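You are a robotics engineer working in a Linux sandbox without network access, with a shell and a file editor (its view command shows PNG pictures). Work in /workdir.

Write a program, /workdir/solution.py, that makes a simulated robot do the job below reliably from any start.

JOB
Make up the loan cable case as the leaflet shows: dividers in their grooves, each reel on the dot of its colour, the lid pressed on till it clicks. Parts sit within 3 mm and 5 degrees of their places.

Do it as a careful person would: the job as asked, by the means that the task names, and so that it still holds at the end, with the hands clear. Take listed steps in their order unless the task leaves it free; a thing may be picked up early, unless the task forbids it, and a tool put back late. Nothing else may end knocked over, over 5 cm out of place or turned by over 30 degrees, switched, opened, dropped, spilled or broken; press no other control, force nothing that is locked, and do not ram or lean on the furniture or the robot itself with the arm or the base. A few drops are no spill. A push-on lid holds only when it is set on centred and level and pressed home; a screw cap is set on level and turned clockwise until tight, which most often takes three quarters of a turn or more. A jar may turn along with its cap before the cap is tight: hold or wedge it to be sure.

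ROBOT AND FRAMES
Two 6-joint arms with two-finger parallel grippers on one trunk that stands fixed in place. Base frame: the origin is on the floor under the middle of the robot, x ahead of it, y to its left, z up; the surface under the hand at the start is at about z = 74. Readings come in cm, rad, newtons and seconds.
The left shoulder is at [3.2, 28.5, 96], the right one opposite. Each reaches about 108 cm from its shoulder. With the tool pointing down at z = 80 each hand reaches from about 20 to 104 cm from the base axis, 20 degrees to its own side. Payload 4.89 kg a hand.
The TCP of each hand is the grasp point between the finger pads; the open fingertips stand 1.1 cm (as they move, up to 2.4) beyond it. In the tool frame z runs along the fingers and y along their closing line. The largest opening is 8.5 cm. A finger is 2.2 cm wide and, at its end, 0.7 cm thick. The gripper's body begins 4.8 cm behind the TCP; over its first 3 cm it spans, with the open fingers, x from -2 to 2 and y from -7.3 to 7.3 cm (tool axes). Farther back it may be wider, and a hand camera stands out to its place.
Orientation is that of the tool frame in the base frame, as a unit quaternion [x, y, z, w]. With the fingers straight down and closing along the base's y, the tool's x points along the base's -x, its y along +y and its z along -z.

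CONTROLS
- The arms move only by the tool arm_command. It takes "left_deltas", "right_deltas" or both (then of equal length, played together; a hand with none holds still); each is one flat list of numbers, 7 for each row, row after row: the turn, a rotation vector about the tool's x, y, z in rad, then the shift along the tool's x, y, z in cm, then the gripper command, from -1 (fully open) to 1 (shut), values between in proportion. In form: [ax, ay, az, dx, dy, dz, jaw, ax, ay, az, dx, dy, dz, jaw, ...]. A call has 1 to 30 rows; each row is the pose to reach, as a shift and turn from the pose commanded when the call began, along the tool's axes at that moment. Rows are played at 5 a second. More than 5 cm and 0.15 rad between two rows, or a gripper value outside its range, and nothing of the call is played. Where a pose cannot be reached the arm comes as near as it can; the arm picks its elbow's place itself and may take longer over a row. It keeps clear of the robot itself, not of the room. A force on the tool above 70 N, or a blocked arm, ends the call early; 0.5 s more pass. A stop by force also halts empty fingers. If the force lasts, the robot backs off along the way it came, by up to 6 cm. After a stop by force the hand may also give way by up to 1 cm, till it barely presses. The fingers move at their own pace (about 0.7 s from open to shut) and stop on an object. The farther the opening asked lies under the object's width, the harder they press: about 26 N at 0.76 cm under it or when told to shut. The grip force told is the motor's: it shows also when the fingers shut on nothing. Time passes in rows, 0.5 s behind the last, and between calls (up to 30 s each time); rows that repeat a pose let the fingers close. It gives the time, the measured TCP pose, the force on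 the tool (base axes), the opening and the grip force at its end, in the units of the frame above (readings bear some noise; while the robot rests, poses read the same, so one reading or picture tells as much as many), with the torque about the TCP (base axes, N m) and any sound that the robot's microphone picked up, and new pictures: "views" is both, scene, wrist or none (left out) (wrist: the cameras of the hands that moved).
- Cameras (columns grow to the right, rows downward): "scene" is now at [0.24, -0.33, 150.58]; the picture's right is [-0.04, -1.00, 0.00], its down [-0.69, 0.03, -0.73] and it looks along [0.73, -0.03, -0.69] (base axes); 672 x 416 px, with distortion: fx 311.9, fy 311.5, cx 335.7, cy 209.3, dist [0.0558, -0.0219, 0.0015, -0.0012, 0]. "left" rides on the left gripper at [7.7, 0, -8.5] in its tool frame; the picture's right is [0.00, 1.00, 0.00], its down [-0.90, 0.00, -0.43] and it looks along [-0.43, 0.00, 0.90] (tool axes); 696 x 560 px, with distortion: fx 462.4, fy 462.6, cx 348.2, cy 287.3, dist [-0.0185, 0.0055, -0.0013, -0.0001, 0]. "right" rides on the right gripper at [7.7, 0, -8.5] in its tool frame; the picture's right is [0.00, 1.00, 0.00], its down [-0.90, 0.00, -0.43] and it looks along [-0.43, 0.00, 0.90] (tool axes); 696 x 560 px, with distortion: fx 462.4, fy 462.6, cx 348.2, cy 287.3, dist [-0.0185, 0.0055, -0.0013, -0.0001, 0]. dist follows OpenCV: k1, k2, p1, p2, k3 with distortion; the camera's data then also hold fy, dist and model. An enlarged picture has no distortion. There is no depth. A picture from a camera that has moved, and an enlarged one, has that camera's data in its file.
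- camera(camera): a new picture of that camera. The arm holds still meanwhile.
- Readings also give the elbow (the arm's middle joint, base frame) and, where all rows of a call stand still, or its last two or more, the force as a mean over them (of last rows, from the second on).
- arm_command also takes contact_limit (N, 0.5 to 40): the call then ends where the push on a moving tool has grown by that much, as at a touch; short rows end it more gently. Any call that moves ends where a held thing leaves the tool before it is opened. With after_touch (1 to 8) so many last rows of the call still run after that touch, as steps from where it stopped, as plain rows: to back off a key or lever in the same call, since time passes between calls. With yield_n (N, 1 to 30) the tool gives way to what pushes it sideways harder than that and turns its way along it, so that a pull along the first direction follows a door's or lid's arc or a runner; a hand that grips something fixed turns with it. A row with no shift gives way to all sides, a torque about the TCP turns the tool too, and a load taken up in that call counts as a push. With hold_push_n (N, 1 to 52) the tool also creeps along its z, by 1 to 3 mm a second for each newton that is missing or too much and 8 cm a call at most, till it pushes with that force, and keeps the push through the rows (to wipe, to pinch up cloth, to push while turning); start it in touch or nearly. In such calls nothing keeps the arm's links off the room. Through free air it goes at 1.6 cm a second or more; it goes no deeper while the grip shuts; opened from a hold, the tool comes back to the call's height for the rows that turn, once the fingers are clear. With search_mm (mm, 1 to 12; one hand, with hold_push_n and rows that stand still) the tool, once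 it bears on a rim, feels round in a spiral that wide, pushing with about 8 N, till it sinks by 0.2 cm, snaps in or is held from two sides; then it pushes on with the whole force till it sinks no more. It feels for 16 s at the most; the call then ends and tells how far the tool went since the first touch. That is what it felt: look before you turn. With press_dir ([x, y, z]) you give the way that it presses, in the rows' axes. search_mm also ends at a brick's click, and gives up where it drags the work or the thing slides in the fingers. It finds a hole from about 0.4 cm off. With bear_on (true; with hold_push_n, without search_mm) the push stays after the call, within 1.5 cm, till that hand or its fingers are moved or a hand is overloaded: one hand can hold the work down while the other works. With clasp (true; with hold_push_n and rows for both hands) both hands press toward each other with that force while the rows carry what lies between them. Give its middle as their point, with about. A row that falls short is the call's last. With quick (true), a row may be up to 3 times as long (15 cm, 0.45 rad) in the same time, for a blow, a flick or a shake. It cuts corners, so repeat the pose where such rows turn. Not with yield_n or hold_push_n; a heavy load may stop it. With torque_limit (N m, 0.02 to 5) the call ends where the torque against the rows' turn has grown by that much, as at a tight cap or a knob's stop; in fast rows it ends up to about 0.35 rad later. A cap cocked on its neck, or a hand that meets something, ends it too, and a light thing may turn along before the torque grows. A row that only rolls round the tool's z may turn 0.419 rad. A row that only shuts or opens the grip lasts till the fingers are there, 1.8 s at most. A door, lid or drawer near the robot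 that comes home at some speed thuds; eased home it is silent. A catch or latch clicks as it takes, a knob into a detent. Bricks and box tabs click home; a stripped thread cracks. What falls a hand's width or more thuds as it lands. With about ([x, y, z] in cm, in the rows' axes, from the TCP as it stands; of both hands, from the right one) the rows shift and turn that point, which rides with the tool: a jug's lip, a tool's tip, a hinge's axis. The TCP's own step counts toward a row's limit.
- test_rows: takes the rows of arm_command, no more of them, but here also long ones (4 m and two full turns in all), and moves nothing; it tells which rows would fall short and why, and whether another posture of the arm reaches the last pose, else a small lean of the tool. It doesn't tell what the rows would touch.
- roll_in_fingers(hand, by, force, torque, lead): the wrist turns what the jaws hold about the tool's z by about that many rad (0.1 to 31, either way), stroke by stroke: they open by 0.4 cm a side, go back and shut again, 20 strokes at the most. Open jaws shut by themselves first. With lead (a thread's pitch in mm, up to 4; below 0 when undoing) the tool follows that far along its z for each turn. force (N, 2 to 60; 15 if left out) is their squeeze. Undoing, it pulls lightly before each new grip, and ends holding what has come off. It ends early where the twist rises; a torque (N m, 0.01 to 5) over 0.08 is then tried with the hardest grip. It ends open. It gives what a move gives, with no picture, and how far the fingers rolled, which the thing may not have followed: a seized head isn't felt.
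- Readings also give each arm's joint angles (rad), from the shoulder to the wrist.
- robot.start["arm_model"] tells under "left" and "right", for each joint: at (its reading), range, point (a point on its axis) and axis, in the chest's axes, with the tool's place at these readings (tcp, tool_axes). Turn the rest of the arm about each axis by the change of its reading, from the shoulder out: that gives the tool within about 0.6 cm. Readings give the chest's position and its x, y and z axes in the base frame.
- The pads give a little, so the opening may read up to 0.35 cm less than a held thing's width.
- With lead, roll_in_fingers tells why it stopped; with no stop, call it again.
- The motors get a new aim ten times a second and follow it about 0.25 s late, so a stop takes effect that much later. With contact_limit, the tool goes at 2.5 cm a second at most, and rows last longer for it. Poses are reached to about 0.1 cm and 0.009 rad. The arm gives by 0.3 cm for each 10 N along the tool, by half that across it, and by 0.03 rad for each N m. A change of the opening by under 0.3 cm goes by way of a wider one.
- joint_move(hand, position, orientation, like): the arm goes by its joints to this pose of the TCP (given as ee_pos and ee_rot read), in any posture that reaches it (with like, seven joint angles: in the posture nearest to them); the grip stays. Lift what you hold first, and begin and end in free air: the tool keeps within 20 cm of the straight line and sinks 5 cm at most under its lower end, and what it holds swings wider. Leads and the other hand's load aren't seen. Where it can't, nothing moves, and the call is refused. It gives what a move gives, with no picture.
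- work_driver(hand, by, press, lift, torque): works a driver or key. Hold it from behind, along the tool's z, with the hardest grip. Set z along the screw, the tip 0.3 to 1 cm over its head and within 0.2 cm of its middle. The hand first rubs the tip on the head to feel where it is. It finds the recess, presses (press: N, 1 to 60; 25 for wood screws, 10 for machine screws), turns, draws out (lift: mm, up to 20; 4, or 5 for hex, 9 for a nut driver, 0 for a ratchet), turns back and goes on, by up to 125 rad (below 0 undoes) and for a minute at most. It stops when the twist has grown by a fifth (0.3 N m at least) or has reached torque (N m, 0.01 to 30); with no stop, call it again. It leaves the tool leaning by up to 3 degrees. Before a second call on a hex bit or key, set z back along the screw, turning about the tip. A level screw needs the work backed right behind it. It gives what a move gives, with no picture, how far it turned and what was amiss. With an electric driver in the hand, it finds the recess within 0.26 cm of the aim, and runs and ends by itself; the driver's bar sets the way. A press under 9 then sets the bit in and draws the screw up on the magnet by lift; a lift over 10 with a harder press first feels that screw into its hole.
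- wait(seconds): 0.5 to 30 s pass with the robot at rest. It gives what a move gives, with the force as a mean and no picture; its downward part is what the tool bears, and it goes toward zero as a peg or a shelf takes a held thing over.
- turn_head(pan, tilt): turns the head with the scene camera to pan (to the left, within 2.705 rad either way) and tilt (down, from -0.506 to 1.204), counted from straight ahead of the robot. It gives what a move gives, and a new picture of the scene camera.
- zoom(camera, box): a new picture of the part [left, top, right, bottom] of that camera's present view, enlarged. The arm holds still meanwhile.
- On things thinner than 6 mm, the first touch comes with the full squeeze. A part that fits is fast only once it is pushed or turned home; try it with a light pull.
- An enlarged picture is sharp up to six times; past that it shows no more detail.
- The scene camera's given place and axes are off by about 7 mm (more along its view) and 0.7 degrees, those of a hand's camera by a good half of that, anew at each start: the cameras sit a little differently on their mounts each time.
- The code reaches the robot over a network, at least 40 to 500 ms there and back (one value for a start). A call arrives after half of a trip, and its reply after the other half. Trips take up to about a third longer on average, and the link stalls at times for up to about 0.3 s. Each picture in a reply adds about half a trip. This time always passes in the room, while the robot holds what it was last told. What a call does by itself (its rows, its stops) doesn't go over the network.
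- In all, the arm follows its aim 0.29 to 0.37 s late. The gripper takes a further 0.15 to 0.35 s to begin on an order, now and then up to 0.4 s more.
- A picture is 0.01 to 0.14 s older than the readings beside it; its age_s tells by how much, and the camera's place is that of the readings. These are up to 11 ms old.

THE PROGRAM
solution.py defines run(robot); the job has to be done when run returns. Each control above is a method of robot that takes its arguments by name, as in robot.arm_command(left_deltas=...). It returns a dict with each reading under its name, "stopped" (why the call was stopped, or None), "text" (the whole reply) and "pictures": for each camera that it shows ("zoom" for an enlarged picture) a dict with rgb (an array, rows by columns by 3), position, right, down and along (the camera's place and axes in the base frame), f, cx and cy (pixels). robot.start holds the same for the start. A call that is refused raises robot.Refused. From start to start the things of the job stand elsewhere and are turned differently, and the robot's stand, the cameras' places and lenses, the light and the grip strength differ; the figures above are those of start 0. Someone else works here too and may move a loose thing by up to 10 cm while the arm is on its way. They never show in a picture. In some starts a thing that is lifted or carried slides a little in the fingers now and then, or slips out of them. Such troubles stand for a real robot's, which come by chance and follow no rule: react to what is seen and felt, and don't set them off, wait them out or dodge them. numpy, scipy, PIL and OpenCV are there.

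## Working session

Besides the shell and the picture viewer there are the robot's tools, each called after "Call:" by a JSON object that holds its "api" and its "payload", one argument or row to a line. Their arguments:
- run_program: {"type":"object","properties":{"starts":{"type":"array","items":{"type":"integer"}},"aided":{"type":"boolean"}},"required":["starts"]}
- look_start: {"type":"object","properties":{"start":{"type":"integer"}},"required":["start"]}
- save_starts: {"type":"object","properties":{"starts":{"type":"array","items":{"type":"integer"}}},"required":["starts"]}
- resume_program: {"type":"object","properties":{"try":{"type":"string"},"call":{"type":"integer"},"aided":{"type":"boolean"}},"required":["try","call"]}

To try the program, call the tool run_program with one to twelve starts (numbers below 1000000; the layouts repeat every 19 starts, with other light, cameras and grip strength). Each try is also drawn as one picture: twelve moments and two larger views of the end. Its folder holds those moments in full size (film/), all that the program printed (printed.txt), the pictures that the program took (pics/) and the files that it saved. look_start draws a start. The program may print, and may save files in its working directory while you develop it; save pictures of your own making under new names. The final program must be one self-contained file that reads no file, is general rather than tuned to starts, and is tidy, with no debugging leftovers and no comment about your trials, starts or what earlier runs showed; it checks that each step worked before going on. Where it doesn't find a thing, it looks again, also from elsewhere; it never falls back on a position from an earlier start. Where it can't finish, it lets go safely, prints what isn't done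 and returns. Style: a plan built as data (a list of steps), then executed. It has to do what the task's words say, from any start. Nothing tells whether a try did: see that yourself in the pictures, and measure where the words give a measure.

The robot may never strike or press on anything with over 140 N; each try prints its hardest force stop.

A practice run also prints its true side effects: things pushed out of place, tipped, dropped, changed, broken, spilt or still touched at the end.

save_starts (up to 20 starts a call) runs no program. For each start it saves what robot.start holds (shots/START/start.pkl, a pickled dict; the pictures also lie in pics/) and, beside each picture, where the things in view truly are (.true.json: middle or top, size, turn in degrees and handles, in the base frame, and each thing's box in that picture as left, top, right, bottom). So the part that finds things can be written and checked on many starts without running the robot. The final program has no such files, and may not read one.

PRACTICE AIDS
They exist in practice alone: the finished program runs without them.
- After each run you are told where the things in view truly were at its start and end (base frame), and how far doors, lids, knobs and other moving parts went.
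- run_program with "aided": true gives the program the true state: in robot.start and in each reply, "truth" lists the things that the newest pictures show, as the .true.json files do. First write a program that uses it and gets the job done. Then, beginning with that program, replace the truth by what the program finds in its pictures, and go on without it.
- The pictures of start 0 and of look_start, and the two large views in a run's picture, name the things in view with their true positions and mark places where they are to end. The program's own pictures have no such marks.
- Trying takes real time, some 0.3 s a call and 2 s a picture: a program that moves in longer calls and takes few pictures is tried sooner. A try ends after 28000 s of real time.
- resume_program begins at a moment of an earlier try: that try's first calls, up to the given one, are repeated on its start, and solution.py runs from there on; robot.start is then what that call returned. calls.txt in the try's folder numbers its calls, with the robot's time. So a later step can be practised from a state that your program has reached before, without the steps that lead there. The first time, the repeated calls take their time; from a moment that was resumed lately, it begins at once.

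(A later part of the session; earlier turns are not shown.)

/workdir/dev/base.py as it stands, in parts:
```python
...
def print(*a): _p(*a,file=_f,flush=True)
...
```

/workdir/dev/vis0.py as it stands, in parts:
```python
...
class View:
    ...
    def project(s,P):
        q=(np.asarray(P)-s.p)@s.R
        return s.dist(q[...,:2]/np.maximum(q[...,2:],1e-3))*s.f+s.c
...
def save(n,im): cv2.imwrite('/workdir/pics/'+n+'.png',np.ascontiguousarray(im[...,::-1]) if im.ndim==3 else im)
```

Call:
{"api": "run_program", "payload": {
  "starts": [1,2,3,4,5,6,7,8],
  "aided": true
}}

```text
start 1: the program ran to its end; ended at 221 s after 157 calls; force stops 0; side effects: none; picture: runs/006_start1/film.png
truly, at the start (base frame, cm): loan cable case middle [84.1, -0.8, 75.8], turned -105.0 degrees; yellow cable reel middle [68.7, -32.2, 75.4], turned -144.0 degrees; green cable reel middle [81.7, -18.8, 75.4], turned -40.0 degrees; white cable reel middle [71.7, -22.5, 75.4], turned 68.0 degrees; blue cable reel middle [94.7, -33.0, 75.4], turned 121.0 degrees; orange cable reel middle [93.0, -18.6, 75.4], turned -128.0 degrees; red cable reel middle [84.2, -29.4, 75.4], turned -48.0 degrees; long divider middle [79.7, 28.4, 76.5], turned -100.0 degrees; short divider middle [70.8, 29.9, 76.5], turned -100.0 degrees; short divider middle [75.3, 29.1, 76.5], turned -100.0 degrees; clear case lid middle [97.5, 23.3, 75.3], turned -90.0 degrees; divider stand middle [75.3, 29.1, 75.0], turned -100.0 degrees
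truly, at the end (base frame, cm): loan cable case middle [84.1, -0.8, 75.8], turned -105.0 degrees; yellow cable reel middle [89.0, 4.8, 75.8], turned -144.0 degrees; green cable reel middle [87.3, -1.7, 75.8], turned -41.0 degrees; white cable reel middle [85.5, -8.0, 75.8], turned 68.0 degrees; blue cable reel middle [82.6, 6.4, 75.8], turned 117.0 degrees; orange cable reel middle [80.8, 0.0, 75.8], turned -128.0 degrees; red cable reel middle [78.1, -31.5, 75.4], turned -51.0 degrees; long divider middle [84.1, -0.8, 75.7], turned -105.0 degrees; short divider middle [83.1, -4.0, 75.7], turned -15.0 degrees; short divider middle [85.0, 2.4, 75.7], turned -15.0 degrees; clear case lid middle [84.1, -0.8, 78.2], turned -105.0 degrees; divider stand middle [75.3, 29.1, 75.0], turned -100.0 degrees

start 2: the program ran to its end; ended at 239 s after 157 calls; force stops 0; side effects: none; picture: runs/006_start2/film.png
truly, at the start (base frame, cm): loan cable case middle [82.2, -0.8, 75.8], turned -81.0 degrees; yellow cable reel middle [69.6, -33.6, 75.4], turned -163.0 degrees; green cable reel middle [81.6, -20.3, 75.4], turned -53.0 degrees; white cable reel middle [70.3, -20.7, 75.4], turned 47.0 degrees; blue cable reel middle [102.2, -28.3, 75.4], turned 140.0 degrees; orange cable reel middle [90.8, -23.8, 75.4], turned -107.0 degrees; red cable reel middle [87.4, -32.7, 75.4], turned -12.0 degrees; long divider middle [77.7, 26.0, 76.5], turned -112.0 degrees; short divider middle [69.4, 29.3, 76.5], turned -112.0 degrees; short divider middle [73.5, 27.6, 76.5], turned -112.0 degrees; clear case lid middle [91.1, 25.1, 75.3], turned -92.0 degrees; divider stand middle [73.5, 27.6, 75.0], turned -112.0 degrees
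truly, at the end (base frame, cm): loan cable case middle [82.1, -0.6, 75.8], turned -81.0 degrees; yellow cable reel middle [75.2, -32.3, 75.4], turned -169.0 degrees; green cable reel middle [85.6, -0.2, 75.8], turned -54.0 degrees; white cable reel middle [86.6, -6.7, 75.8], turned 46.0 degrees; blue cable reel middle [77.8, 5.4, 75.8], turned 140.0 degrees; orange cable reel middle [78.9, -1.2, 75.8], turned -108.0 degrees; red cable reel middle [79.8, -7.8, 75.8], turned -13.0 degrees; long divider middle [82.1, -0.6, 75.7], turned -81.0 degrees; short divider middle [82.6, -3.9, 75.7], turned 9.0 degrees; short divider middle [81.6, 2.7, 75.7], turned 9.0 degrees; clear case lid middle [82.1, -0.6, 78.2], turned -81.0 degrees; divider stand middle [73.5, 27.7, 75.0], turned -112.0 degrees

start 3: the program ran to its end; ended at 221 s after 157 calls; force stops 0; side effects: none; picture: runs/006_start3/film.png
truly, at the start (base frame, cm): loan cable case middle [80.0, -0.8, 75.8], turned -109.0 degrees; yellow cable reel middle [68.9, -30.7, 75.4], turned -127.0 degrees; green cable reel middle [81.6, -20.3, 75.4], turned -54.0 degrees; white cable reel middle [71.2, -19.3, 75.4], turned 49.0 degrees; blue cable reel middle [91.5, -33.5, 75.4], turned 136.0 degrees; orange cable reel middle [91.3, -23.7, 75.4], turned -152.0 degrees; red cable reel middle [79.9, -35.6, 75.4], turned -48.0 degrees; long divider middle [75.6, 23.5, 76.5], turned -91.0 degrees; short divider middle [66.6, 23.6, 76.5], turned -91.0 degrees; short divider middle [71.1, 23.6, 76.5], turned -91.0 degrees; clear case lid middle [91.4, 29.4, 75.3], turned -127.0 degrees; divider stand middle [71.1, 23.6, 75.0], turned -91.0 degrees
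truly, at the end (base frame, cm): loan cable case middle [73.4, -1.7, 75.8], turned -116.0 degrees; yellow cable reel middle [79.4, 2.9, 75.8], turned -133.0 degrees; green cable reel middle [76.7, -2.9, 75.8], turned -60.0 degrees; white cable reel middle [66.2, -15.7, 75.4], turned 52.0 degrees; blue cable reel middle [73.3, 6.0, 75.8], turned 135.0 degrees; orange cable reel middle [73.8, -9.1, 75.8], turned -167.0 degrees; red cable reel middle [67.8, -6.3, 75.8], turned -54.0 degrees; long divider middle [73.4, -1.7, 75.7], turned -115.0 degrees; short divider middle [71.8, -4.8, 77.3], turned -23.0 degrees; short divider middle [74.9, 1.3, 75.7], turned -25.0 degrees; clear case lid middle [76.8, 4.6, 78.7], turned -116.0 degrees; divider stand middle [71.1, 23.6, 75.0], turned -91.0 degrees

start 4: the program ran to its end; ended at 226 s after 158 calls; force stops 0; side effects: none; picture: runs/006_start4/film.png
truly, at the start (base frame, cm): loan cable case middle [80.7, 2.5, 75.8], turned -81.0 degrees; yellow cable reel middle [71.2, -34.7, 75.4], turned -161.0 degrees; green cable reel middle [81.4, -19.1, 75.4], turned -49.0 degrees; white cable reel middle [69.1, -21.9, 75.4], turned 67.0 degrees; blue cable reel middle [91.5, -31.0, 75.4], turned 133.0 degrees; orange cable reel middle [92.4, -16.4, 75.4], turned -154.0 degrees; red cable reel middle [80.8, -34.9, 75.4], turned -39.0 degrees; long divider middle [77.5, 29.3, 76.5], turned -102.0 degrees; short divider middle [68.7, 31.1, 76.5], turned -102.0 degrees; short divider middle [73.1, 30.2, 76.5], turned -102.0 degrees; clear case lid middle [98.5, 27.5, 75.3], turned -80.0 degrees; divider stand middle [73.1, 30.2, 75.0], turned -102.0 degrees
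truly, at the end (base frame, cm): loan cable case middle [80.8, 2.5, 75.8], turned -81.0 degrees; yellow cable reel middle [83.2, 9.6, 75.8], turned -161.0 degrees; green cable reel middle [84.2, 3.0, 75.8], turned -49.0 degrees; white cable reel middle [85.3, -3.6, 75.8], turned 66.0 degrees; blue cable reel middle [76.6, 8.5, 75.8], turned 133.0 degrees; orange cable reel middle [77.7, 2.0, 75.8], turned -153.0 degrees; red cable reel middle [79.2, -13.8, 75.4], turned -40.0 degrees; long divider middle [80.8, 2.4, 75.7], turned -81.0 degrees; short divider middle [81.3, -0.8, 75.7], turned 9.0 degrees; short divider middle [80.3, 5.7, 75.7], turned 9.0 degrees; clear case lid middle [80.8, 2.5, 78.2], turned -81.0 degrees; divider stand middle [73.0, 30.2, 75.0], turned -102.0 degrees

start 5: the program ran to its end; ended at 250 s after 159 calls; force stops 0; side effects: none; picture: runs/006_start5/film.png
truly, at the start (base frame, cm): loan cable case middle [83.9, -0.5, 75.8], turned -64.0 degrees; yellow cable reel middle [70.9, -31.2, 75.4], turned -142.0 degrees; green cable reel middle [81.8, -18.3, 75.4], turned -61.0 degrees; white cable reel middle [68.7, -19.6, 75.4], turned 66.0 degrees; blue cable reel middle [95.5, -33.2, 75.4], turned 127.0 degrees; orange cable reel middle [96.5, -17.6, 75.4], turned -93.0 degrees; red cable reel middle [83.9, -32.6, 75.4], turned -47.0 degrees; long divider middle [76.5, 24.7, 76.5], turned -84.0 degrees; short divider middle [67.5, 23.8, 76.5], turned -84.0 degrees; short divider middle [72.0, 24.2, 76.5], turned -84.0 degrees; clear case lid middle [90.1, 25.9, 75.3], turned -101.0 degrees; divider stand middle [72.0, 24.2, 75.0], turned -84.0 degrees
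truly, at the end (base frame, cm): loan cable case middle [83.7, -0.5, 75.8], turned -64.0 degrees; yellow cable reel middle [84.0, 6.9, 75.8], turned -143.0 degrees; green cable reel middle [86.7, 0.9, 75.8], turned -61.0 degrees; white cable reel middle [89.5, -5.0, 75.8], turned 65.0 degrees; blue cable reel middle [77.7, 4.0, 75.8], turned 126.0 degrees; orange cable reel middle [80.7, -2.0, 75.8], turned -93.0 degrees; red cable reel middle [83.6, -7.9, 75.8], turned -45.0 degrees; long divider middle [83.7, -0.5, 75.7], turned -64.0 degrees; short divider middle [85.2, -3.5, 75.7], turned 26.0 degrees; short divider middle [82.3, 2.5, 75.7], turned 26.0 degrees; clear case lid middle [83.7, -0.5, 78.2], turned -65.0 degrees; divider stand middle [71.7, 24.2, 75.0], turned -84.0 degrees

start 6: the program ran to its end; ended at 234 s after 159 calls; force stops 0; side effects: none; picture: runs/006_start6/film.png
truly, at the start (base frame, cm): loan cable case middle [86.0, -1.0, 75.8], turned -118.0 degrees; yellow cable reel middle [71.3, -34.7, 75.4], turned -121.0 degrees; green cable reel middle [81.5, -21.0, 75.4], turned -50.0 degrees; white cable reel middle [70.6, -24.6, 75.4], turned 75.0 degrees; blue cable reel middle [101.8, -27.6, 75.4], turned 145.0 degrees; orange cable reel middle [91.2, -24.2, 75.4], turned -140.0 degrees; red cable reel middle [84.8, -34.3, 75.4], turned -22.0 degrees; long divider middle [77.6, 24.8, 76.5], turned -64.0 degrees; short divider middle [69.5, 20.9, 76.5], turned -64.0 degrees; short divider middle [73.5, 22.9, 76.5], turned -64.0 degrees; clear case lid middle [93.8, 23.6, 75.3], turned -94.0 degrees; divider stand middle [73.5, 22.9, 75.0], turned -64.0 degrees
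truly, at the end (base frame, cm): loan cable case middle [85.9, -0.9, 75.8], turned -118.0 degrees; yellow cable reel middle [92.1, 3.4, 75.8], turned -121.0 degrees; green cable reel middle [88.9, -2.6, 75.8], turned -50.0 degrees; white cable reel middle [85.9, -8.4, 75.8], turned 75.0 degrees; blue cable reel middle [86.2, 6.6, 75.8], turned 145.0 degrees; orange cable reel middle [83.0, 0.7, 75.8], turned -140.0 degrees; red cable reel middle [80.0, -5.1, 75.8], turned -22.0 degrees; long divider middle [85.9, -0.9, 75.7], turned -118.0 degrees; short divider middle [84.4, -3.8, 75.7], turned -28.0 degrees; short divider middle [87.6, 2.0, 75.7], turned -28.0 degrees; clear case lid middle [85.9, -0.9, 78.2], turned -118.0 degrees; divider stand middle [73.4, 22.8, 75.0], turned -64.0 degrees

start 7: the program ran to its end; ended at 234 s after 159 calls; force stops 0; side effects: none; picture: runs/006_start7/film.png
truly, at the start (base frame, cm): loan cable case middle [81.6, 1.2, 75.8], turned -97.0 degrees; yellow cable reel middle [68.8, -32.9, 75.4], turned -137.0 degrees; green cable reel middle [81.8, -20.3, 75.4], turned -56.0 degrees; white cable reel middle [69.0, -18.3, 75.4], turned 33.0 degrees; blue cable reel middle [93.3, -33.7, 75.4], turned 140.0 degrees; orange cable reel middle [92.0, -18.1, 75.4], turned -123.0 degrees; red cable reel middle [79.3, -29.8, 75.4], turned -26.0 degrees; long divider middle [80.4, 28.5, 76.5], turned -98.0 degrees; short divider middle [71.5, 29.8, 76.5], turned -98.0 degrees; short divider middle [75.9, 29.1, 76.5], turned -98.0 degrees; clear case lid middle [94.1, 25.6, 75.3], turned -95.0 degrees; divider stand middle [75.9, 29.1, 75.0], turned -98.0 degrees
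truly, at the end (base frame, cm): loan cable case middle [81.7, 1.1, 75.8], turned -97.0 degrees; yellow cable reel middle [85.8, 7.4, 75.8], turned -137.0 degrees; green cable reel middle [85.0, 0.8, 75.8], turned -56.0 degrees; white cable reel middle [84.1, -5.9, 75.8], turned 32.0 degrees; blue cable reel middle [79.3, 8.1, 75.8], turned 139.0 degrees; orange cable reel middle [78.4, 1.6, 75.8], turned -123.0 degrees; red cable reel middle [77.5, -5.1, 75.8], turned -26.0 degrees; long divider middle [81.7, 1.1, 75.7], turned -97.0 degrees; short divider middle [81.3, -2.2, 75.7], turned -7.0 degrees; short divider middle [82.1, 4.4, 75.7], turned -7.0 degrees; clear case lid middle [81.7, 1.1, 78.2], turned -97.0 degrees; divider stand middle [76.1, 29.1, 75.0], turned -98.0 degrees

start 8: the program ran to its end; ended at 240 s after 159 calls; force stops 0; side effects: none; picture: runs/006_start8/film.png
truly, at the start (base frame, cm): loan cable case middle [79.4, -1.7, 75.8], turned -127.0 degrees; yellow cable reel middle [71.8, -34.7, 75.4], turned -135.0 degrees; green cable reel middle [81.5, -21.0, 75.4], turned -50.0 degrees; white cable reel middle [71.2, -22.8, 75.4], turned 28.0 degrees; blue cable reel middle [103.1, -24.7, 75.4], turned 137.0 degrees; orange cable reel middle [92.1, -24.5, 75.4], turned -134.0 degrees; red cable reel middle [81.8, -31.8, 75.4], turned -23.0 degrees; long divider middle [76.8, 29.9, 76.5], turned -93.0 degrees; short divider middle [67.8, 30.3, 76.5], turned -93.0 degrees; short divider middle [72.3, 30.1, 76.5], turned -93.0 degrees; clear case lid middle [89.3, 31.3, 75.3], turned -96.0 degrees; divider stand middle [72.3, 30.1, 75.0], turned -93.0 degrees
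truly, at the end (base frame, cm): loan cable case middle [79.5, -1.7, 75.8], turned -127.0 degrees; yellow cable reel middle [86.0, 1.7, 75.8], turned -136.0 degrees; green cable reel middle [82.0, -3.7, 75.8], turned -50.0 degrees; white cable reel middle [78.0, -9.0, 75.8], turned 28.0 degrees; blue cable reel middle [81.0, 5.7, 75.8], turned 136.0 degrees; orange cable reel middle [76.9, 0.4, 75.8], turned -133.0 degrees; red cable reel middle [72.9, -5.0, 75.8], turned -22.0 degrees; long divider middle [79.5, -1.7, 75.7], turned -127.0 degrees; short divider middle [77.4, -4.3, 75.7], turned -37.0 degrees; short divider middle [81.5, 1.0, 75.7], turned -37.0 degrees; clear case lid middle [79.5, -1.7, 78.2], turned -127.0 degrees; divider stand middle [72.3, 30.1, 75.0], turned -93.0 degrees; leaflet middle [112.5, 11.6, 87.3], turned -84.0 degrees
```

```bash
cd /workdir; for s in 1 2 3 4 5 6 7 8; do echo == $s; grep -E "DROP|MOVED|left the" runs/006_start$s/out.txt | cut -c1-230; done; python3 - <<'E'
import re,numpy as np
np.set_printoptions(precision=2,suppress=True)
for s in range(1,9):
    o=[]
    for l in open(f'/workdir/runs/006_start{s}/out.txt'):
        m=re.match(r'REL (\w+) (.*?) \[(.*?)\] (-?\d+) (\d+)',l)
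        if m:
            v=np.r_[np.array(m[3].split(),float),int(m[4]),int(m[5])]
            if m[1]=='grip': g=v
            else:
                d=v-g
                if abs(d[:3]).max()>.16 or abs(d[3:]).max()>1: o.append(f'{m[2][:9]} {m[1]} {d}')
    print(s,'; '.join(o))
E
grep TIP runs/006_start[26]/out.txt | cut -d: -f2 | cut -c1-14 | tr '\n' ' '; tail -22 runs/006_start6/out.txt | cut -c1-200
```

```text
== 1
DROP red cable reel {'name': 'red cable reel', 'centre': [78.1, -31.5, 75.4], 'size': [5.8, 5.8, 2.9], 'yaw': -51.0, 'tilt': 0, 'foot_top_z': [74.0, 76.9]}
== 2
DROP yellow cable reel {'name': 'yellow cable reel', 'centre': [75.2, -32.3, 75.4], 'size': [5.8, 5.8, 2.9], 'yaw': -169.0, 'tilt': 0, 'foot_top_z': [74.0, 76.9]}
== 3
DROP white cable reel {'name': 'white cable reel', 'centre': [66.2, -15.7, 75.4], 'size': [5.8, 5.8, 2.9], 'yaw': 52.0, 'tilt': 0, 'foot_top_z': [74.0, 76.9]}
MOVED loan cable case [79.9, -0.7, 75.8] [76.7, 4.6, 75.8] -109.0 -116.0
MOVED yellow cable reel [85.2, 4.4, 75.8] [82.6, 8.9, 75.8] -127.0 -134.0
MOVED green cable reel [83.1, -1.9, 75.8] [79.8, 2.8, 75.8] -54.0 -60.0
MOVED red cable reel [74.6, -5.9, 75.8] [70.9, -0.3, 75.8] -48.0 -54.0
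MOVED long divider [79.8, -0.7, 75.7] [76.7, 4.6, 75.7] -109.0 -116.0
MOVED loan cable case [76.7, 4.6, 75.8] [73.6, -1.4, 75.8] -116.0 -115.0
MOVED yellow cable reel [82.6, 8.9, 75.8] [79.5, 3.2, 75.8] -133.0 -133.0
MOVED green cable reel [79.8, 2.8, 75.8] [76.9, -2.6, 75.8] -60.0 -59.0
MOVED blue cable reel [76.5, 12.1, 75.8] [73.4, 6.3, 75.8] 135.0 136.0
MOVED orange cable reel [77.0, -3.0, 75.8] [74.0, -8.8, 75.8] -167.0 -166.0
MOVED red cable reel [70.9, -0.3, 75.8] [67.9, -6.0, 75.8] -54.0 -54.0
MOVED long divider [76.7, 4.6, 75.7] [73.5, -1.4, 75.7] -116.0 -115.0
== 4
over 147.1 r [78.66 -4.64 82.52] e [ 0.11 -0.04 -0.08] [-0.34 -0.05  0.  ] F [-0.1, 0.2, 0.1] w 0.0 30.1 stopped in row 11 (right hand): the held thing left the tool 
DROP red cable reel {'name': 'red cable reel', 'centre': [79.2, -13.8, 75.4], 'size': [5.8, 5.8, 2.9], 'yaw': -40.0, 'tilt': 0, 'foot_top_z': [74.0, 76.9]}
== 5
== 6
== 7
== 8
1 blue cabl over [-0.04  0.03  0.04 -3.    0.  ]
2 
3 
4 short div over [0.05 0.04 0.23 0.   3.  ]; green cab over [0.04 0.02 0.16 0.   0.  ]
5 red cable over [ 0.   -0.06  0.01  2.    0.  ]; blue cabl over [ 0.02  0.02  0.39 -1.    1.  ]
6 
7 
8 red cable over [-0.07  0.07  0.04  3.    0.  ]
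TIP 0 75.68 TIP 0 75.7 TIP -5 75.0 TIP 0 75.7 TIP 0 75.68 TIP -15 75.980 TIP -20 74.964 TIP 0 75.7 TIP -5 75.7889 TIP -15 75.980 TIP 0 75.68 TIP 0 75.71000 TIP -15 75.980 TIP -20 74.964 press 218.7 l [85.38 -0.64 80.1 ] e [-0.05  0.    0.29] [-0.11  0.03 -0.02] F [2.3, -1.1, 6.2] w 6.98 22.5  
    [[77.0, 79.6]]
press 219.7 l [85.38 -0.63 80.1 ] e [-0.05  0.01  0.44] [-0.11  0.03 -0.02] F [1.8, -1.2, 7.1] w 6.98 23.2  
    [[77.0, 79.6]]
press 220.6 l [85.38 -0.62 80.1 ] e [-0.05  0.02  0.59] [-0.11  0.03 -0.02] F [0.8, -0.9, 8.6] w 6.98 22.4  
    [[77.0, 79.6]]
press 221.6 l [85.38 -0.62 80.09] e [-0.05  0.02  0.73] [-0.11  0.03 -0.02] F [-0.4, -0.9, 12.3] w 6.98 22.7  
    [[77.0, 79.6]]
press 222.6 l [85.38 -0.61 80.09] e [-0.05  0.03  0.88] [-0.11  0.03 -0.02] F [-0.8, -0.2, 13.5] w 6.98 22.7  
    [[77.0, 79.6]]
press 223.6 l [85.41 -0.61 80.08] e [-0.02  0.03  1.02] [-0.12 -0.11 -0.15] F [-3.3, -0.4, 17.4] w 6.98 22.6  
    [[77.0, 79.6]]
press 224.6 l [85.43 -0.61 80.07] e [0.   0.03 1.16] [-0.15 -0.22 -0.15] F [-2.4, -0.1, 18.3] w 6.98 23.3  
    [[77.0, 79.6]]
press 225.6 l [85.44 -0.62 79.99] e [0.01 0.02 1.23] [-0.07 -0.35 -0.12] F [-2.0, 0.6, 20.0] w 6.98 22.6  ['heard: snap']
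    [[76.9, 79.5]]
press 226.5 l [85.44 -0.62 79.98] e [0.01 0.02 1.37] [-0.07 -0.35 -0.12] F [-3.2, 0.0, 21.5] w 6.98 22.7  
    [[76.9, 79.5]]
 229.6 l [85.42 -0.61 79.99] e [-0.01  0.03  1.38] [-0.07 -0.35 -0.12] F [0.4, 0.3, -0.3] w 7.51 0.0  
 231.4 l [85.39 -0.48 87.71] e [-0.04  0.11 -0.08] [ 0.23  0.29 -0.21] F [0.0, -0.2, -0.1] w 7.51 0.0  
END {'name': 'clear case lid', 'centre': [85.9, -0.9, 78.2], 'size': [20.9, 14.3, 2.6], 'yaw': -118.0, 'tilt': 0, 'foot_top_z': [76.9, 79.5]} {'name': 'loan cable case', 'centre': [85.9, -0.9, 75.8], 
 234.2 l [70.06 20.22 92.15] e [0.06 0.22 0.15] [ 0.34  0.23 -0.23] F [0.0, 0.0, -0.9] w 7.51 0.0  
```

```bash
cd /workdir; f=runs/006_start3/out.txt; n=$(grep -n "MOVED loan" $f | cut -d: -f1); for k in $n; do sed -n "$((k-7)),$((k))p" $f | cut -c1-150; echo; done; grep -E "REL.*short|^insert|END short" $f | cut -c1-190
```

```text
 149.6 r [ 91.35 -23.58  78.04] e [0.05 0.12 0.69] [-0.13  0.1  -0.05] F [0.3, 0.0, 2.0] w 3.23 0.0 stopped in row 10 (right hand): the force on the t
TIP 0 75.69000000000001
 150.6 r [ 91.28 -23.71  78.15] e [-0.02 -0.01 -0.04] [ 0.   -0.   -0.01] F [0.1, -0.4, 0.1] w 3.23 0.0  
grip 152.7 r [ 91.28 -23.71  78.16] e [-0.02 -0.01 -0.03] [ 0.   -0.   -0.01] F [0.0, 0.2, 0.3] w 1.58 26.8  
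REL grip orange cable reel [-0.03  0.01  2.76] -167 0 [91.3, -23.7, 75.4] [74.0, 76.9]
lift 154.2 r [ 91.25 -23.82  82.58] e [-0.05 -0.12 -0.01] [ 0.   -0.   -0.01] F [0.2, 0.1, 0.0] w 1.58 26.7  
over 156.9 r [76.54  0.3  82.85] e [-0.21 -0.08  0.26] [ 0.01 -0.11  0.  ] F [0.2, -1.3, 3.1] w 1.58 26.6  
MOVED loan cable case [79.9, -0.7, 75.8] [76.7, 4.6, 75.8] -109.0 -116.0

TIP -20 74.97458402050678
 196.3 l [90.86 29.86 77.11] e [-0.02  0.07 -0.05] [-0.11  0.04 -0.02] F [0.2, 0.3, 0.0] w 7.5 0.1  
grip 198.2 l [90.91 29.82 77.14] e [ 0.03  0.03 -0.02] [-0.09  0.03 -0.13] F [-0.4, 1.0, 0.8] w 7.01 26.5  
REL grip clear case lid [-0.05  0.03  1.98] -90 0 [91.5, 29.4, 75.3] [74.0, 76.6]
lift 200.0 l [90.91 29.91 81.66] e [ 0.03  0.12 -0.1 ] [-0. -0.  0.] F [0.3, 0.2, -0.8] w 7.01 26.6  
REL lift clear case lid [-0.07  0.03  1.9 ] -90 0 [91.5, 29.5, 79.9] [78.5, 81.2]
over 202.9 l [76.17  4.98 81.67] e [ 0.05  0.1  -0.09] [-0.01 -0.1  -0.06] F [0.5, 1.3, 0.2] w 7.01 26.6  
MOVED loan cable case [76.7, 4.6, 75.8] [73.6, -1.4, 75.8] -116.0 -115.0

insert 18.6 l [80.03 -0.76 77.84] e [0.03 0.04 0.44] [-0.29  0.21 -0.12] F [-1.1, -0.4, 0.4] w 0.29 22.5 stopped in row 13 (left hand): the force on the tool changed 
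REL grip short divider [-1.88 -0.07  2.12] 0 0 [66.5, 23.6, 76.5] [75.2, 77.8]
REL lift short divider [-1.88  0.04  2.14] 0 0 [66.5, 23.7, 79.9] [78.6, 81.2]
REL over short divider [-1.83  0.03  2.1 ] 0 1 [78.7, -3.7, 80.0] [78.6, 81.3]
insert 39.2 l [77.1  -3.39 79.69] e [ 0.08 -0.09  2.29] [ 0.23 -0.04  0.11] F [0.3, 0.4, 0.0] w 0.26 21.9 stopped in row 9 (left hand): the force on the tool changed  
END short divider {'name': 'short divider', 'centre': [78.7, -4.0, 77.3], 'size': [12.9, 0.3, 2.6], 'yaw': -19.0, 'tilt': 15, 'foot_top_z': [74.4, 80.2]} {'name': 'loan cable case', 'centre'
REL grip short divider [-1.93  0.01  2.17] 0 0 [71.1, 23.6, 76.5] [75.2, 77.8]
REL lift short divider [-1.91 -0.02  2.16] 0 0 [71.0, 23.7, 79.9] [78.6, 81.2]
REL over short divider [-1.94 -0.02  2.25] 0 0 [80.9, 2.2, 79.8] [78.5, 81.2]
insert 61.3 l [79.07  3.04 77.91] e [-0.12  0.04  0.51] [ 0.21 -0.15 -0.11] F [-0.6, -0.1, 0.8] w 0.28 22.2 stopped in row 13 (left hand): the force on the tool changed 
END short divider {'name': 'short divider', 'centre': [80.9, 2.4, 75.7], 'size': [12.9, 0.3, 2.6], 'yaw': -19.0, 'tilt': 0, 'foot_top_z': [74.4, 77.0]} {'name': 'loan cable case', 'centre': 
```

```bash
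cd /workdir/dev; python3 - <<'E'
import pickle,cv2,numpy as np
log=pickle.load(open('/workdir/runs/006_start6/log.pkl','rb'))
ims=[list(r['pictures'].values())[0]['rgb'] for r in log]
print(len(ims))
sel=[1,3,6,8,13,15,16,17,33,37,41,43]
o=[cv2.resize(ims[min(i,len(ims)-2)],None,fx=.55,fy=.55,interpolation=cv2.INTER_AREA) for i in sel]
cv2.imwrite('/workdir/pics/a.png',np.vstack([np.hstack(o[i:i+4]) for i in (0,4,8)])[...,::-1])
E
```

```text
46
```

View /workdir/pics/a.png

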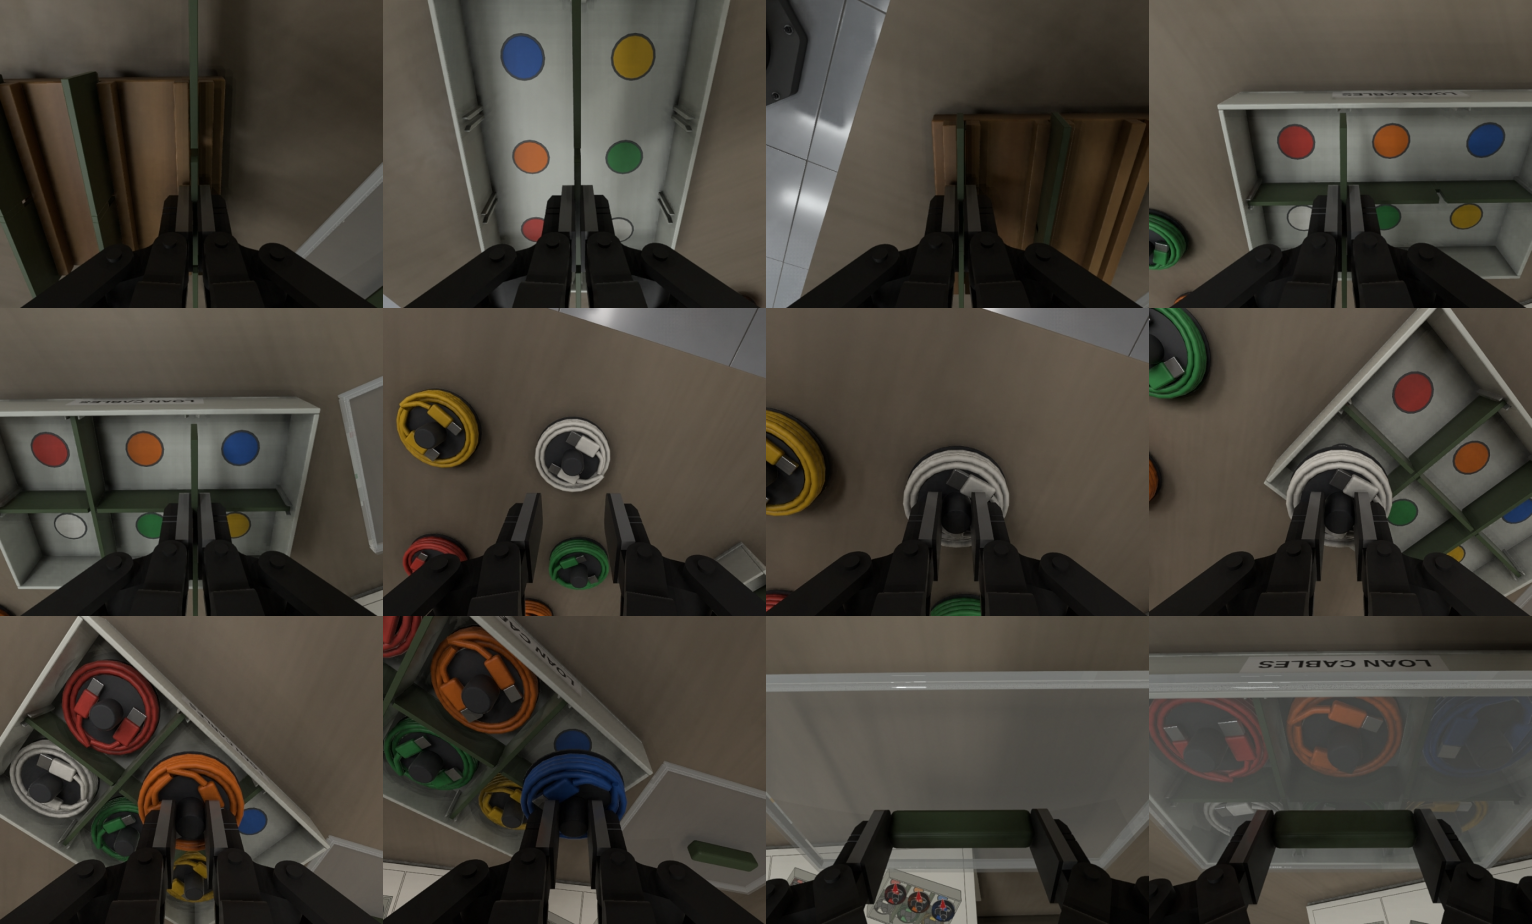

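```bash
cd /workdir; python3 - <<'E'
import re,json,numpy as np
for s in range(1,9):
    th=sum([json.load(open(f'shots/{s}/pics/000_{c}.true.json'))['things'] for c in ('scene','left','right')],[])
    for l in open(f'/workdir/runs/006_start{s}/out.txt'):
        m=re.match(r'REL grip (.*?) \[.*?\] -?\d+ \d+ (\[.*?\])',l)
        if m:
            p=np.array(eval(m[2])); d=min(np.linalg.norm(p-t['centre']) for t in th if t['name']==m[1])
            if d>.5: print(s,m[1],p,d)
E
cat > dev/col.py <<'E'
from vis0 import *
import json
# colour statistics, white-balanced on the table
out={}
for s in range(19):
    st=pickle.load(open(f'/workdir/shots/{s}/start.pkl','rb'))
    th=sum([json.load(open(f'/workdir/shots/{s}/pics/000_{c}.true.json'))['things'] for c in ('scene','left','right')],[])
    row=[]
    for c in ('scene','left','right'):
        v=View(st['pictures'][c])
        P=np.stack(np.meshgrid(np.linspace(65,105,30),np.linspace(-45,45,40),[74]),-1).reshape(-1,3); uv=v.project(P)
        ok=(uv>0).all(1)&(uv<np.array(v.rgb.shape[1::-1])-1).all(1); px=v.rgb[uv[ok,1].astype(int),uv[ok,0].astype(int)].astype(float)
        row.append(str(np.median(px,0).astype(int)))
    print(s,*row)
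E
cd dev; python3 col.py
python3 - <<'E'
import cv2,numpy as np
ims=[cv2.resize(cv2.imread(f'/workdir/shots/{i}/pics/000_{c}.png')[130:],None,fx=.36,fy=.36,interpolation=cv2.INTER_AREA) for i in range(1,19) for c in ('right','left')]
cv2.imwrite('/workdir/pics/a.png',np.vstack([np.hstack(ims[i:i+6]) for i in range(0,36,6)]))
E
```

```text
1 red cable reel [ 78.1 -31.5  75.4] 6.451356446515733
2 yellow cable reel [ 75.2 -32.3  75.4] 5.748912940721933
3 white cable reel [ 66.2 -15.7  75.4] 6.161168720299746
0 [90 79 68] [79 73 68] [87 81 72]
1 [92 73 56] [75 65 53] [88 76 62]
2 [78 68 55] [62 54 43] [91 83 67]
3 [80 71 58] [68 61 48] [79 71 57]
4 [68 60 49] [59 51 43] [81 71 58]
5 [75 66 56] [66 62 55] [78 69 58]
6 [87 78 67] [70 64 55] [78 68 57]
7 [80 70 55] [82 73 57] [100  85  67]
8 [67 61 51] [65 62 54] [73 71 63]
9 [80 74 66] [68 68 62] [90 83 73]
10 [85 78 67] [80 66 54] [73 64 53]
11 [59 54 45] [65 60 52] [76 64 53]
12 [91 78 62] [78 69 55] [94 79 63]
13 [80 71 59] [74 65 55] [106  91  74]
14 [83 76 64] [82 76 67] [76 69 59]
15 [69 60 49] [67 56 44] [78 64 50]
16 [84 76 65] [91 80 66] [94 85 70]
17 [95 86 73] [85 79 67] [92 83 71]
18 [85 71 57] [79 69 56] [97 81 68]
```

View /workdir/pics/a.png

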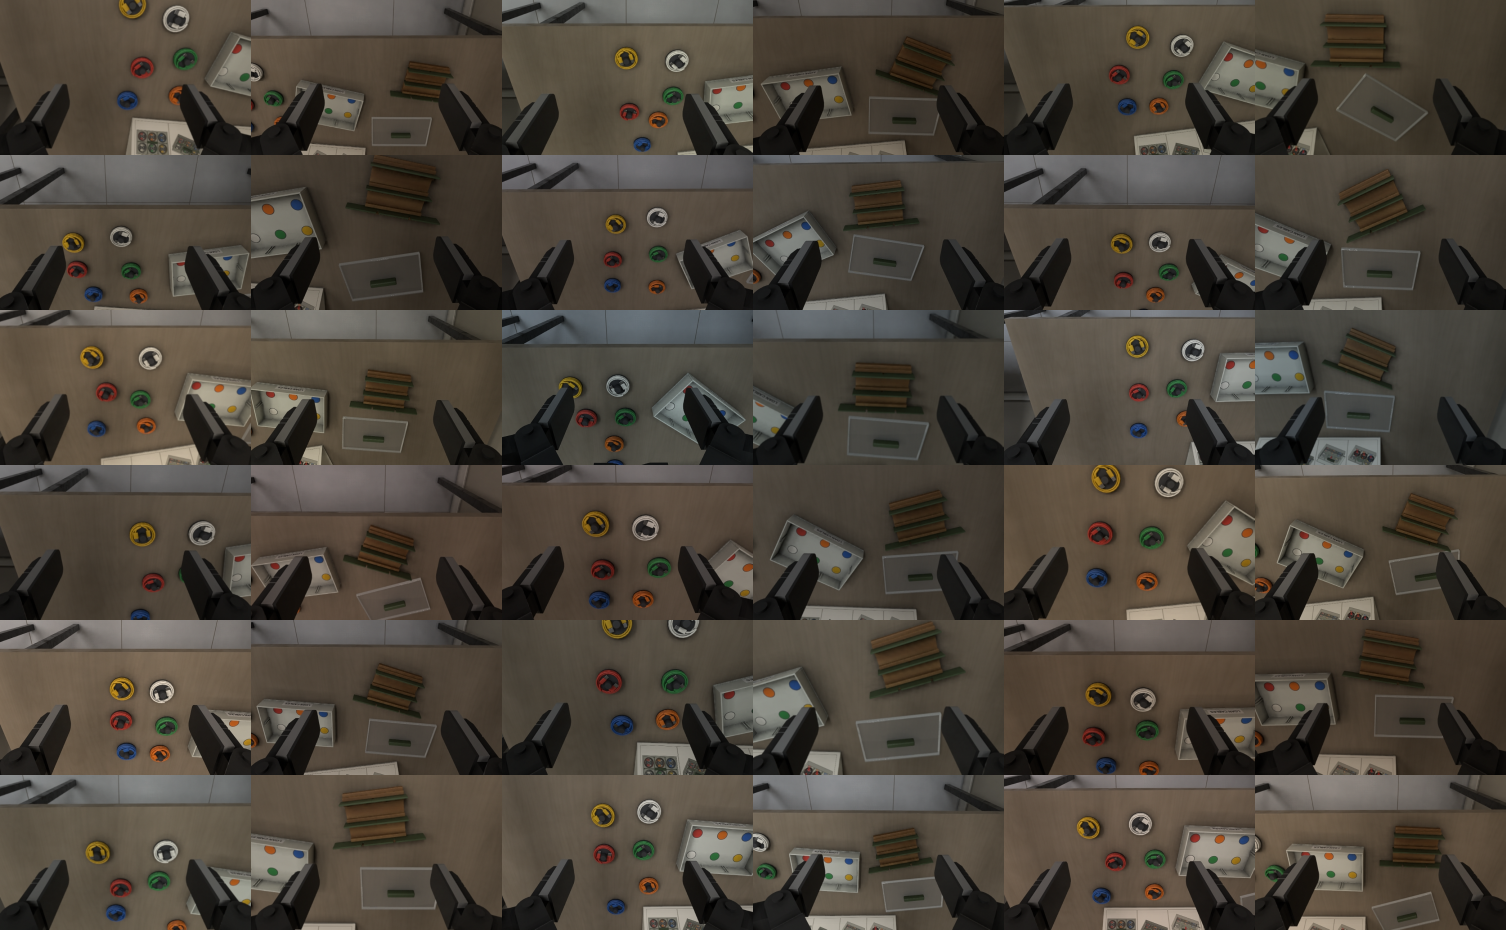

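```bash
cd /workdir/dev; cat > m4.py <<'E'
from vis0 import *
for s in (1,3,6,8):
    log=pickle.load(open(f'/workdir/runs/006_start{s}/log.pkl','rb'))
    for h in ('left','right'):
        A=[];b=[];rr=[];P=[]
        for r in log:
            if h in r['pictures'] and 'state' in r:
                v=View(r['pictures'][h]); st=r['state']; R=Rot.from_quat(st[h+'_ee_rot']); p=np.array(st[h+'_ee_pos'])
                A.append(np.hstack([R.as_matrix(),np.eye(3)])); b.append(v.p0-p); P.append(p)
                C=Rot.from_matrix(v.R0)*Rot.from_euler('xyz',[-25.5,0,90],degrees=True).inv()
                rr.append((C*R.inv()).as_rotvec(degrees=True))
        A=np.vstack(A);b=np.concatenate(b); x=np.linalg.lstsq(A,b,rcond=None)[0]; x1=np.linalg.lstsq(A[:,:3],b,rcond=None)[0]
        print(s,h,len(rr),'tool+base',x,(A@x-b).reshape(-1,3).std(0),'tool only',x1,(A[:,:3]@x1-b).reshape(-1,3).std(0),'rot',np.mean(rr,0),np.std(rr,0))
E
python3 m4.py
```

```text
1 left 21 tool+base [ 7.679 -0.006 -8.477 -0.006 -0.049  0.021] [0.019 0.02  0.018] tool only [ 7.65  -0.027 -8.497] [0.031 0.019 0.018] rot [-0.136 -0.055 -0.027] [0.041 0.052 0.055]
1 right 23 tool+base [ 7.696 -0.736 -8.531 -0.175  0.609 -0.114] [0.016 0.024 0.02 ] tool only [ 7.711 -0.103 -8.418] [0.018 0.024 0.02 ] rot [-0.141 -0.033 -0.034] [0.043 0.04  0.067]
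3 left 21 tool+base [ 7.717 -0.007 -8.444  0.05   0.046  0.038] [0.016 0.014 0.031] tool only [ 7.729  0.047 -8.479] [0.029 0.028 0.031] rot [-0.043  0.003 -0.038] [0.066 0.048 0.048]
3 right 23 tool+base [ 7.641  0.421 -8.326  0.138 -0.308  0.075] [0.018 0.019 0.023] tool only [ 7.586  0.088 -8.4  ] [0.019 0.019 0.023] rot [-0.046 -0.017 -0.037] [0.045 0.048 0.033]
6 left 21 tool+base [ 7.683  0.002 -8.465 -0.067  0.019  0.033] [0.022 0.016 0.019] tool only [ 7.73  -0.03  -8.504] [0.026 0.029 0.022] rot [ 0.184  0.026 -0.032] [0.046 0.063 0.042]
6 right 24 tool+base [ 7.713 -1.368 -8.431 -0.475  1.358 -0.025] [0.014 0.017 0.028] tool only [ 7.821  0.067 -8.417] [0.015 0.017 0.03 ] rot [ 0.163  0.014 -0.04 ] [0.051 0.049 0.049]
8 left 21 tool+base [ 7.685 -0.003 -8.463  0.065  0.036  0.032] [0.016 0.023 0.021] tool only [ 7.687  0.056 -8.49 ] [0.03  0.038 0.021] rot [ 0.035 -0.122  0.056] [0.053 0.042 0.055]
8 right 24 tool+base [ 7.775 -0.8   -8.494 -0.005  0.88  -0.079] [0.013 0.022 0.026] tool only [ 7.559  0.051 -8.4  ] [0.013 0.023 0.039] rot [ 0.021 -0.109  0.026] [0.055 0.033 0.046]
```

```bash
cd /workdir/dev; cat > col2.py <<'E'
from vis0 import *
def tablecol(v):
    P=np.stack(np.meshgrid(np.linspace(65,100,30),np.linspace(-45,45,40),[74]),-1).reshape(-1,3); uv=v.project(P)
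    ok=(uv>0).all(1)&(uv<np.array(v.rgb.shape[1::-1])-1).all(1); px=v.rgb[uv[ok,1].astype(int),uv[ok,0].astype(int)].astype(float)
    px=px[px.mean(1)>35]
    return np.median(px,0)
N=700
H=np.zeros((N,N)); S=np.zeros((N,N,3)); H2=np.zeros((N,N)); S2=np.zeros((N,N,3))
for s in range(1,9):
    st=pickle.load(open(f'/workdir/shots/{s}/start.pkl','rb'))
    ref={c:tablecol(View(st['pictures'][c])) for c in ('left','right')}
    for r in pickle.load(open(f'/workdir/runs/006_start{s}/log.pkl','rb')):
        for c,p in r['pictures'].items():
            if c not in ref: continue
            im=cv2.GaussianBlur(p['rgb'].astype(np.float32),(0,0),.8)
            g=cv2.morphologyEx(im,cv2.MORPH_GRADIENT,np.ones((3,3))).max(2)
            x=(im[g<10]+3)/(ref[c]+3)*[1.16,1,.84]; l=np.log(x)
            a=l[:,0]-l[:,1]; b=l[:,2]-l[:,1]; L=np.log(x.max(1))
            i=np.clip(((b+2.2)/3.6*N).astype(int),0,N-1); j=np.clip(((a+1.6)/3.6*N).astype(int),0,N-1)
            np.add.at(H,(i,j),1); np.add.at(S,(i,j),x)
            i=np.clip(((1.5-L)/3.5*N).astype(int),0,N-1); j=np.clip(((a+.6)/1.4*N).astype(int),0,N-1)
            np.add.at(H2,(i,j),1); np.add.at(S2,(i,j),x)
def draw(H,S):
    c=S/np.maximum(S.max(2,keepdims=True),1e-9); return (c*np.clip(np.log10(H+1)/4.5,0,1)[...,None]*255).astype(np.uint8).copy()
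A=draw(H,S);B=draw(H2,S2)
for t in np.arange(-2,2.1,.5):
    j=int((t+1.6)/3.6*N);i=int((t+2.2)/3.6*N); A[::6,j%N]=200;A[i%N,::6]=200
    cv2.putText(A,f'{t}',(j,12),0,.4,(255,255,255));cv2.putText(A,f'{t}',(0,i),0,.4,(255,255,255))
    i=int((1.5-t)/3.5*N); B[i%N,::6]=200; cv2.putText(B,f'{t}',(0,i),0,.4,(255,255,255))
for t in np.arange(-.6,.8,.2):
    j=int((t+.6)/1.4*N); B[::6,j%N]=200; cv2.putText(B,f'{t:.1f}',(j,12),0,.4,(255,255,255))
save('a',np.hstack([A,B]))
E
python3 col2.py
```

```text
(no output)
```

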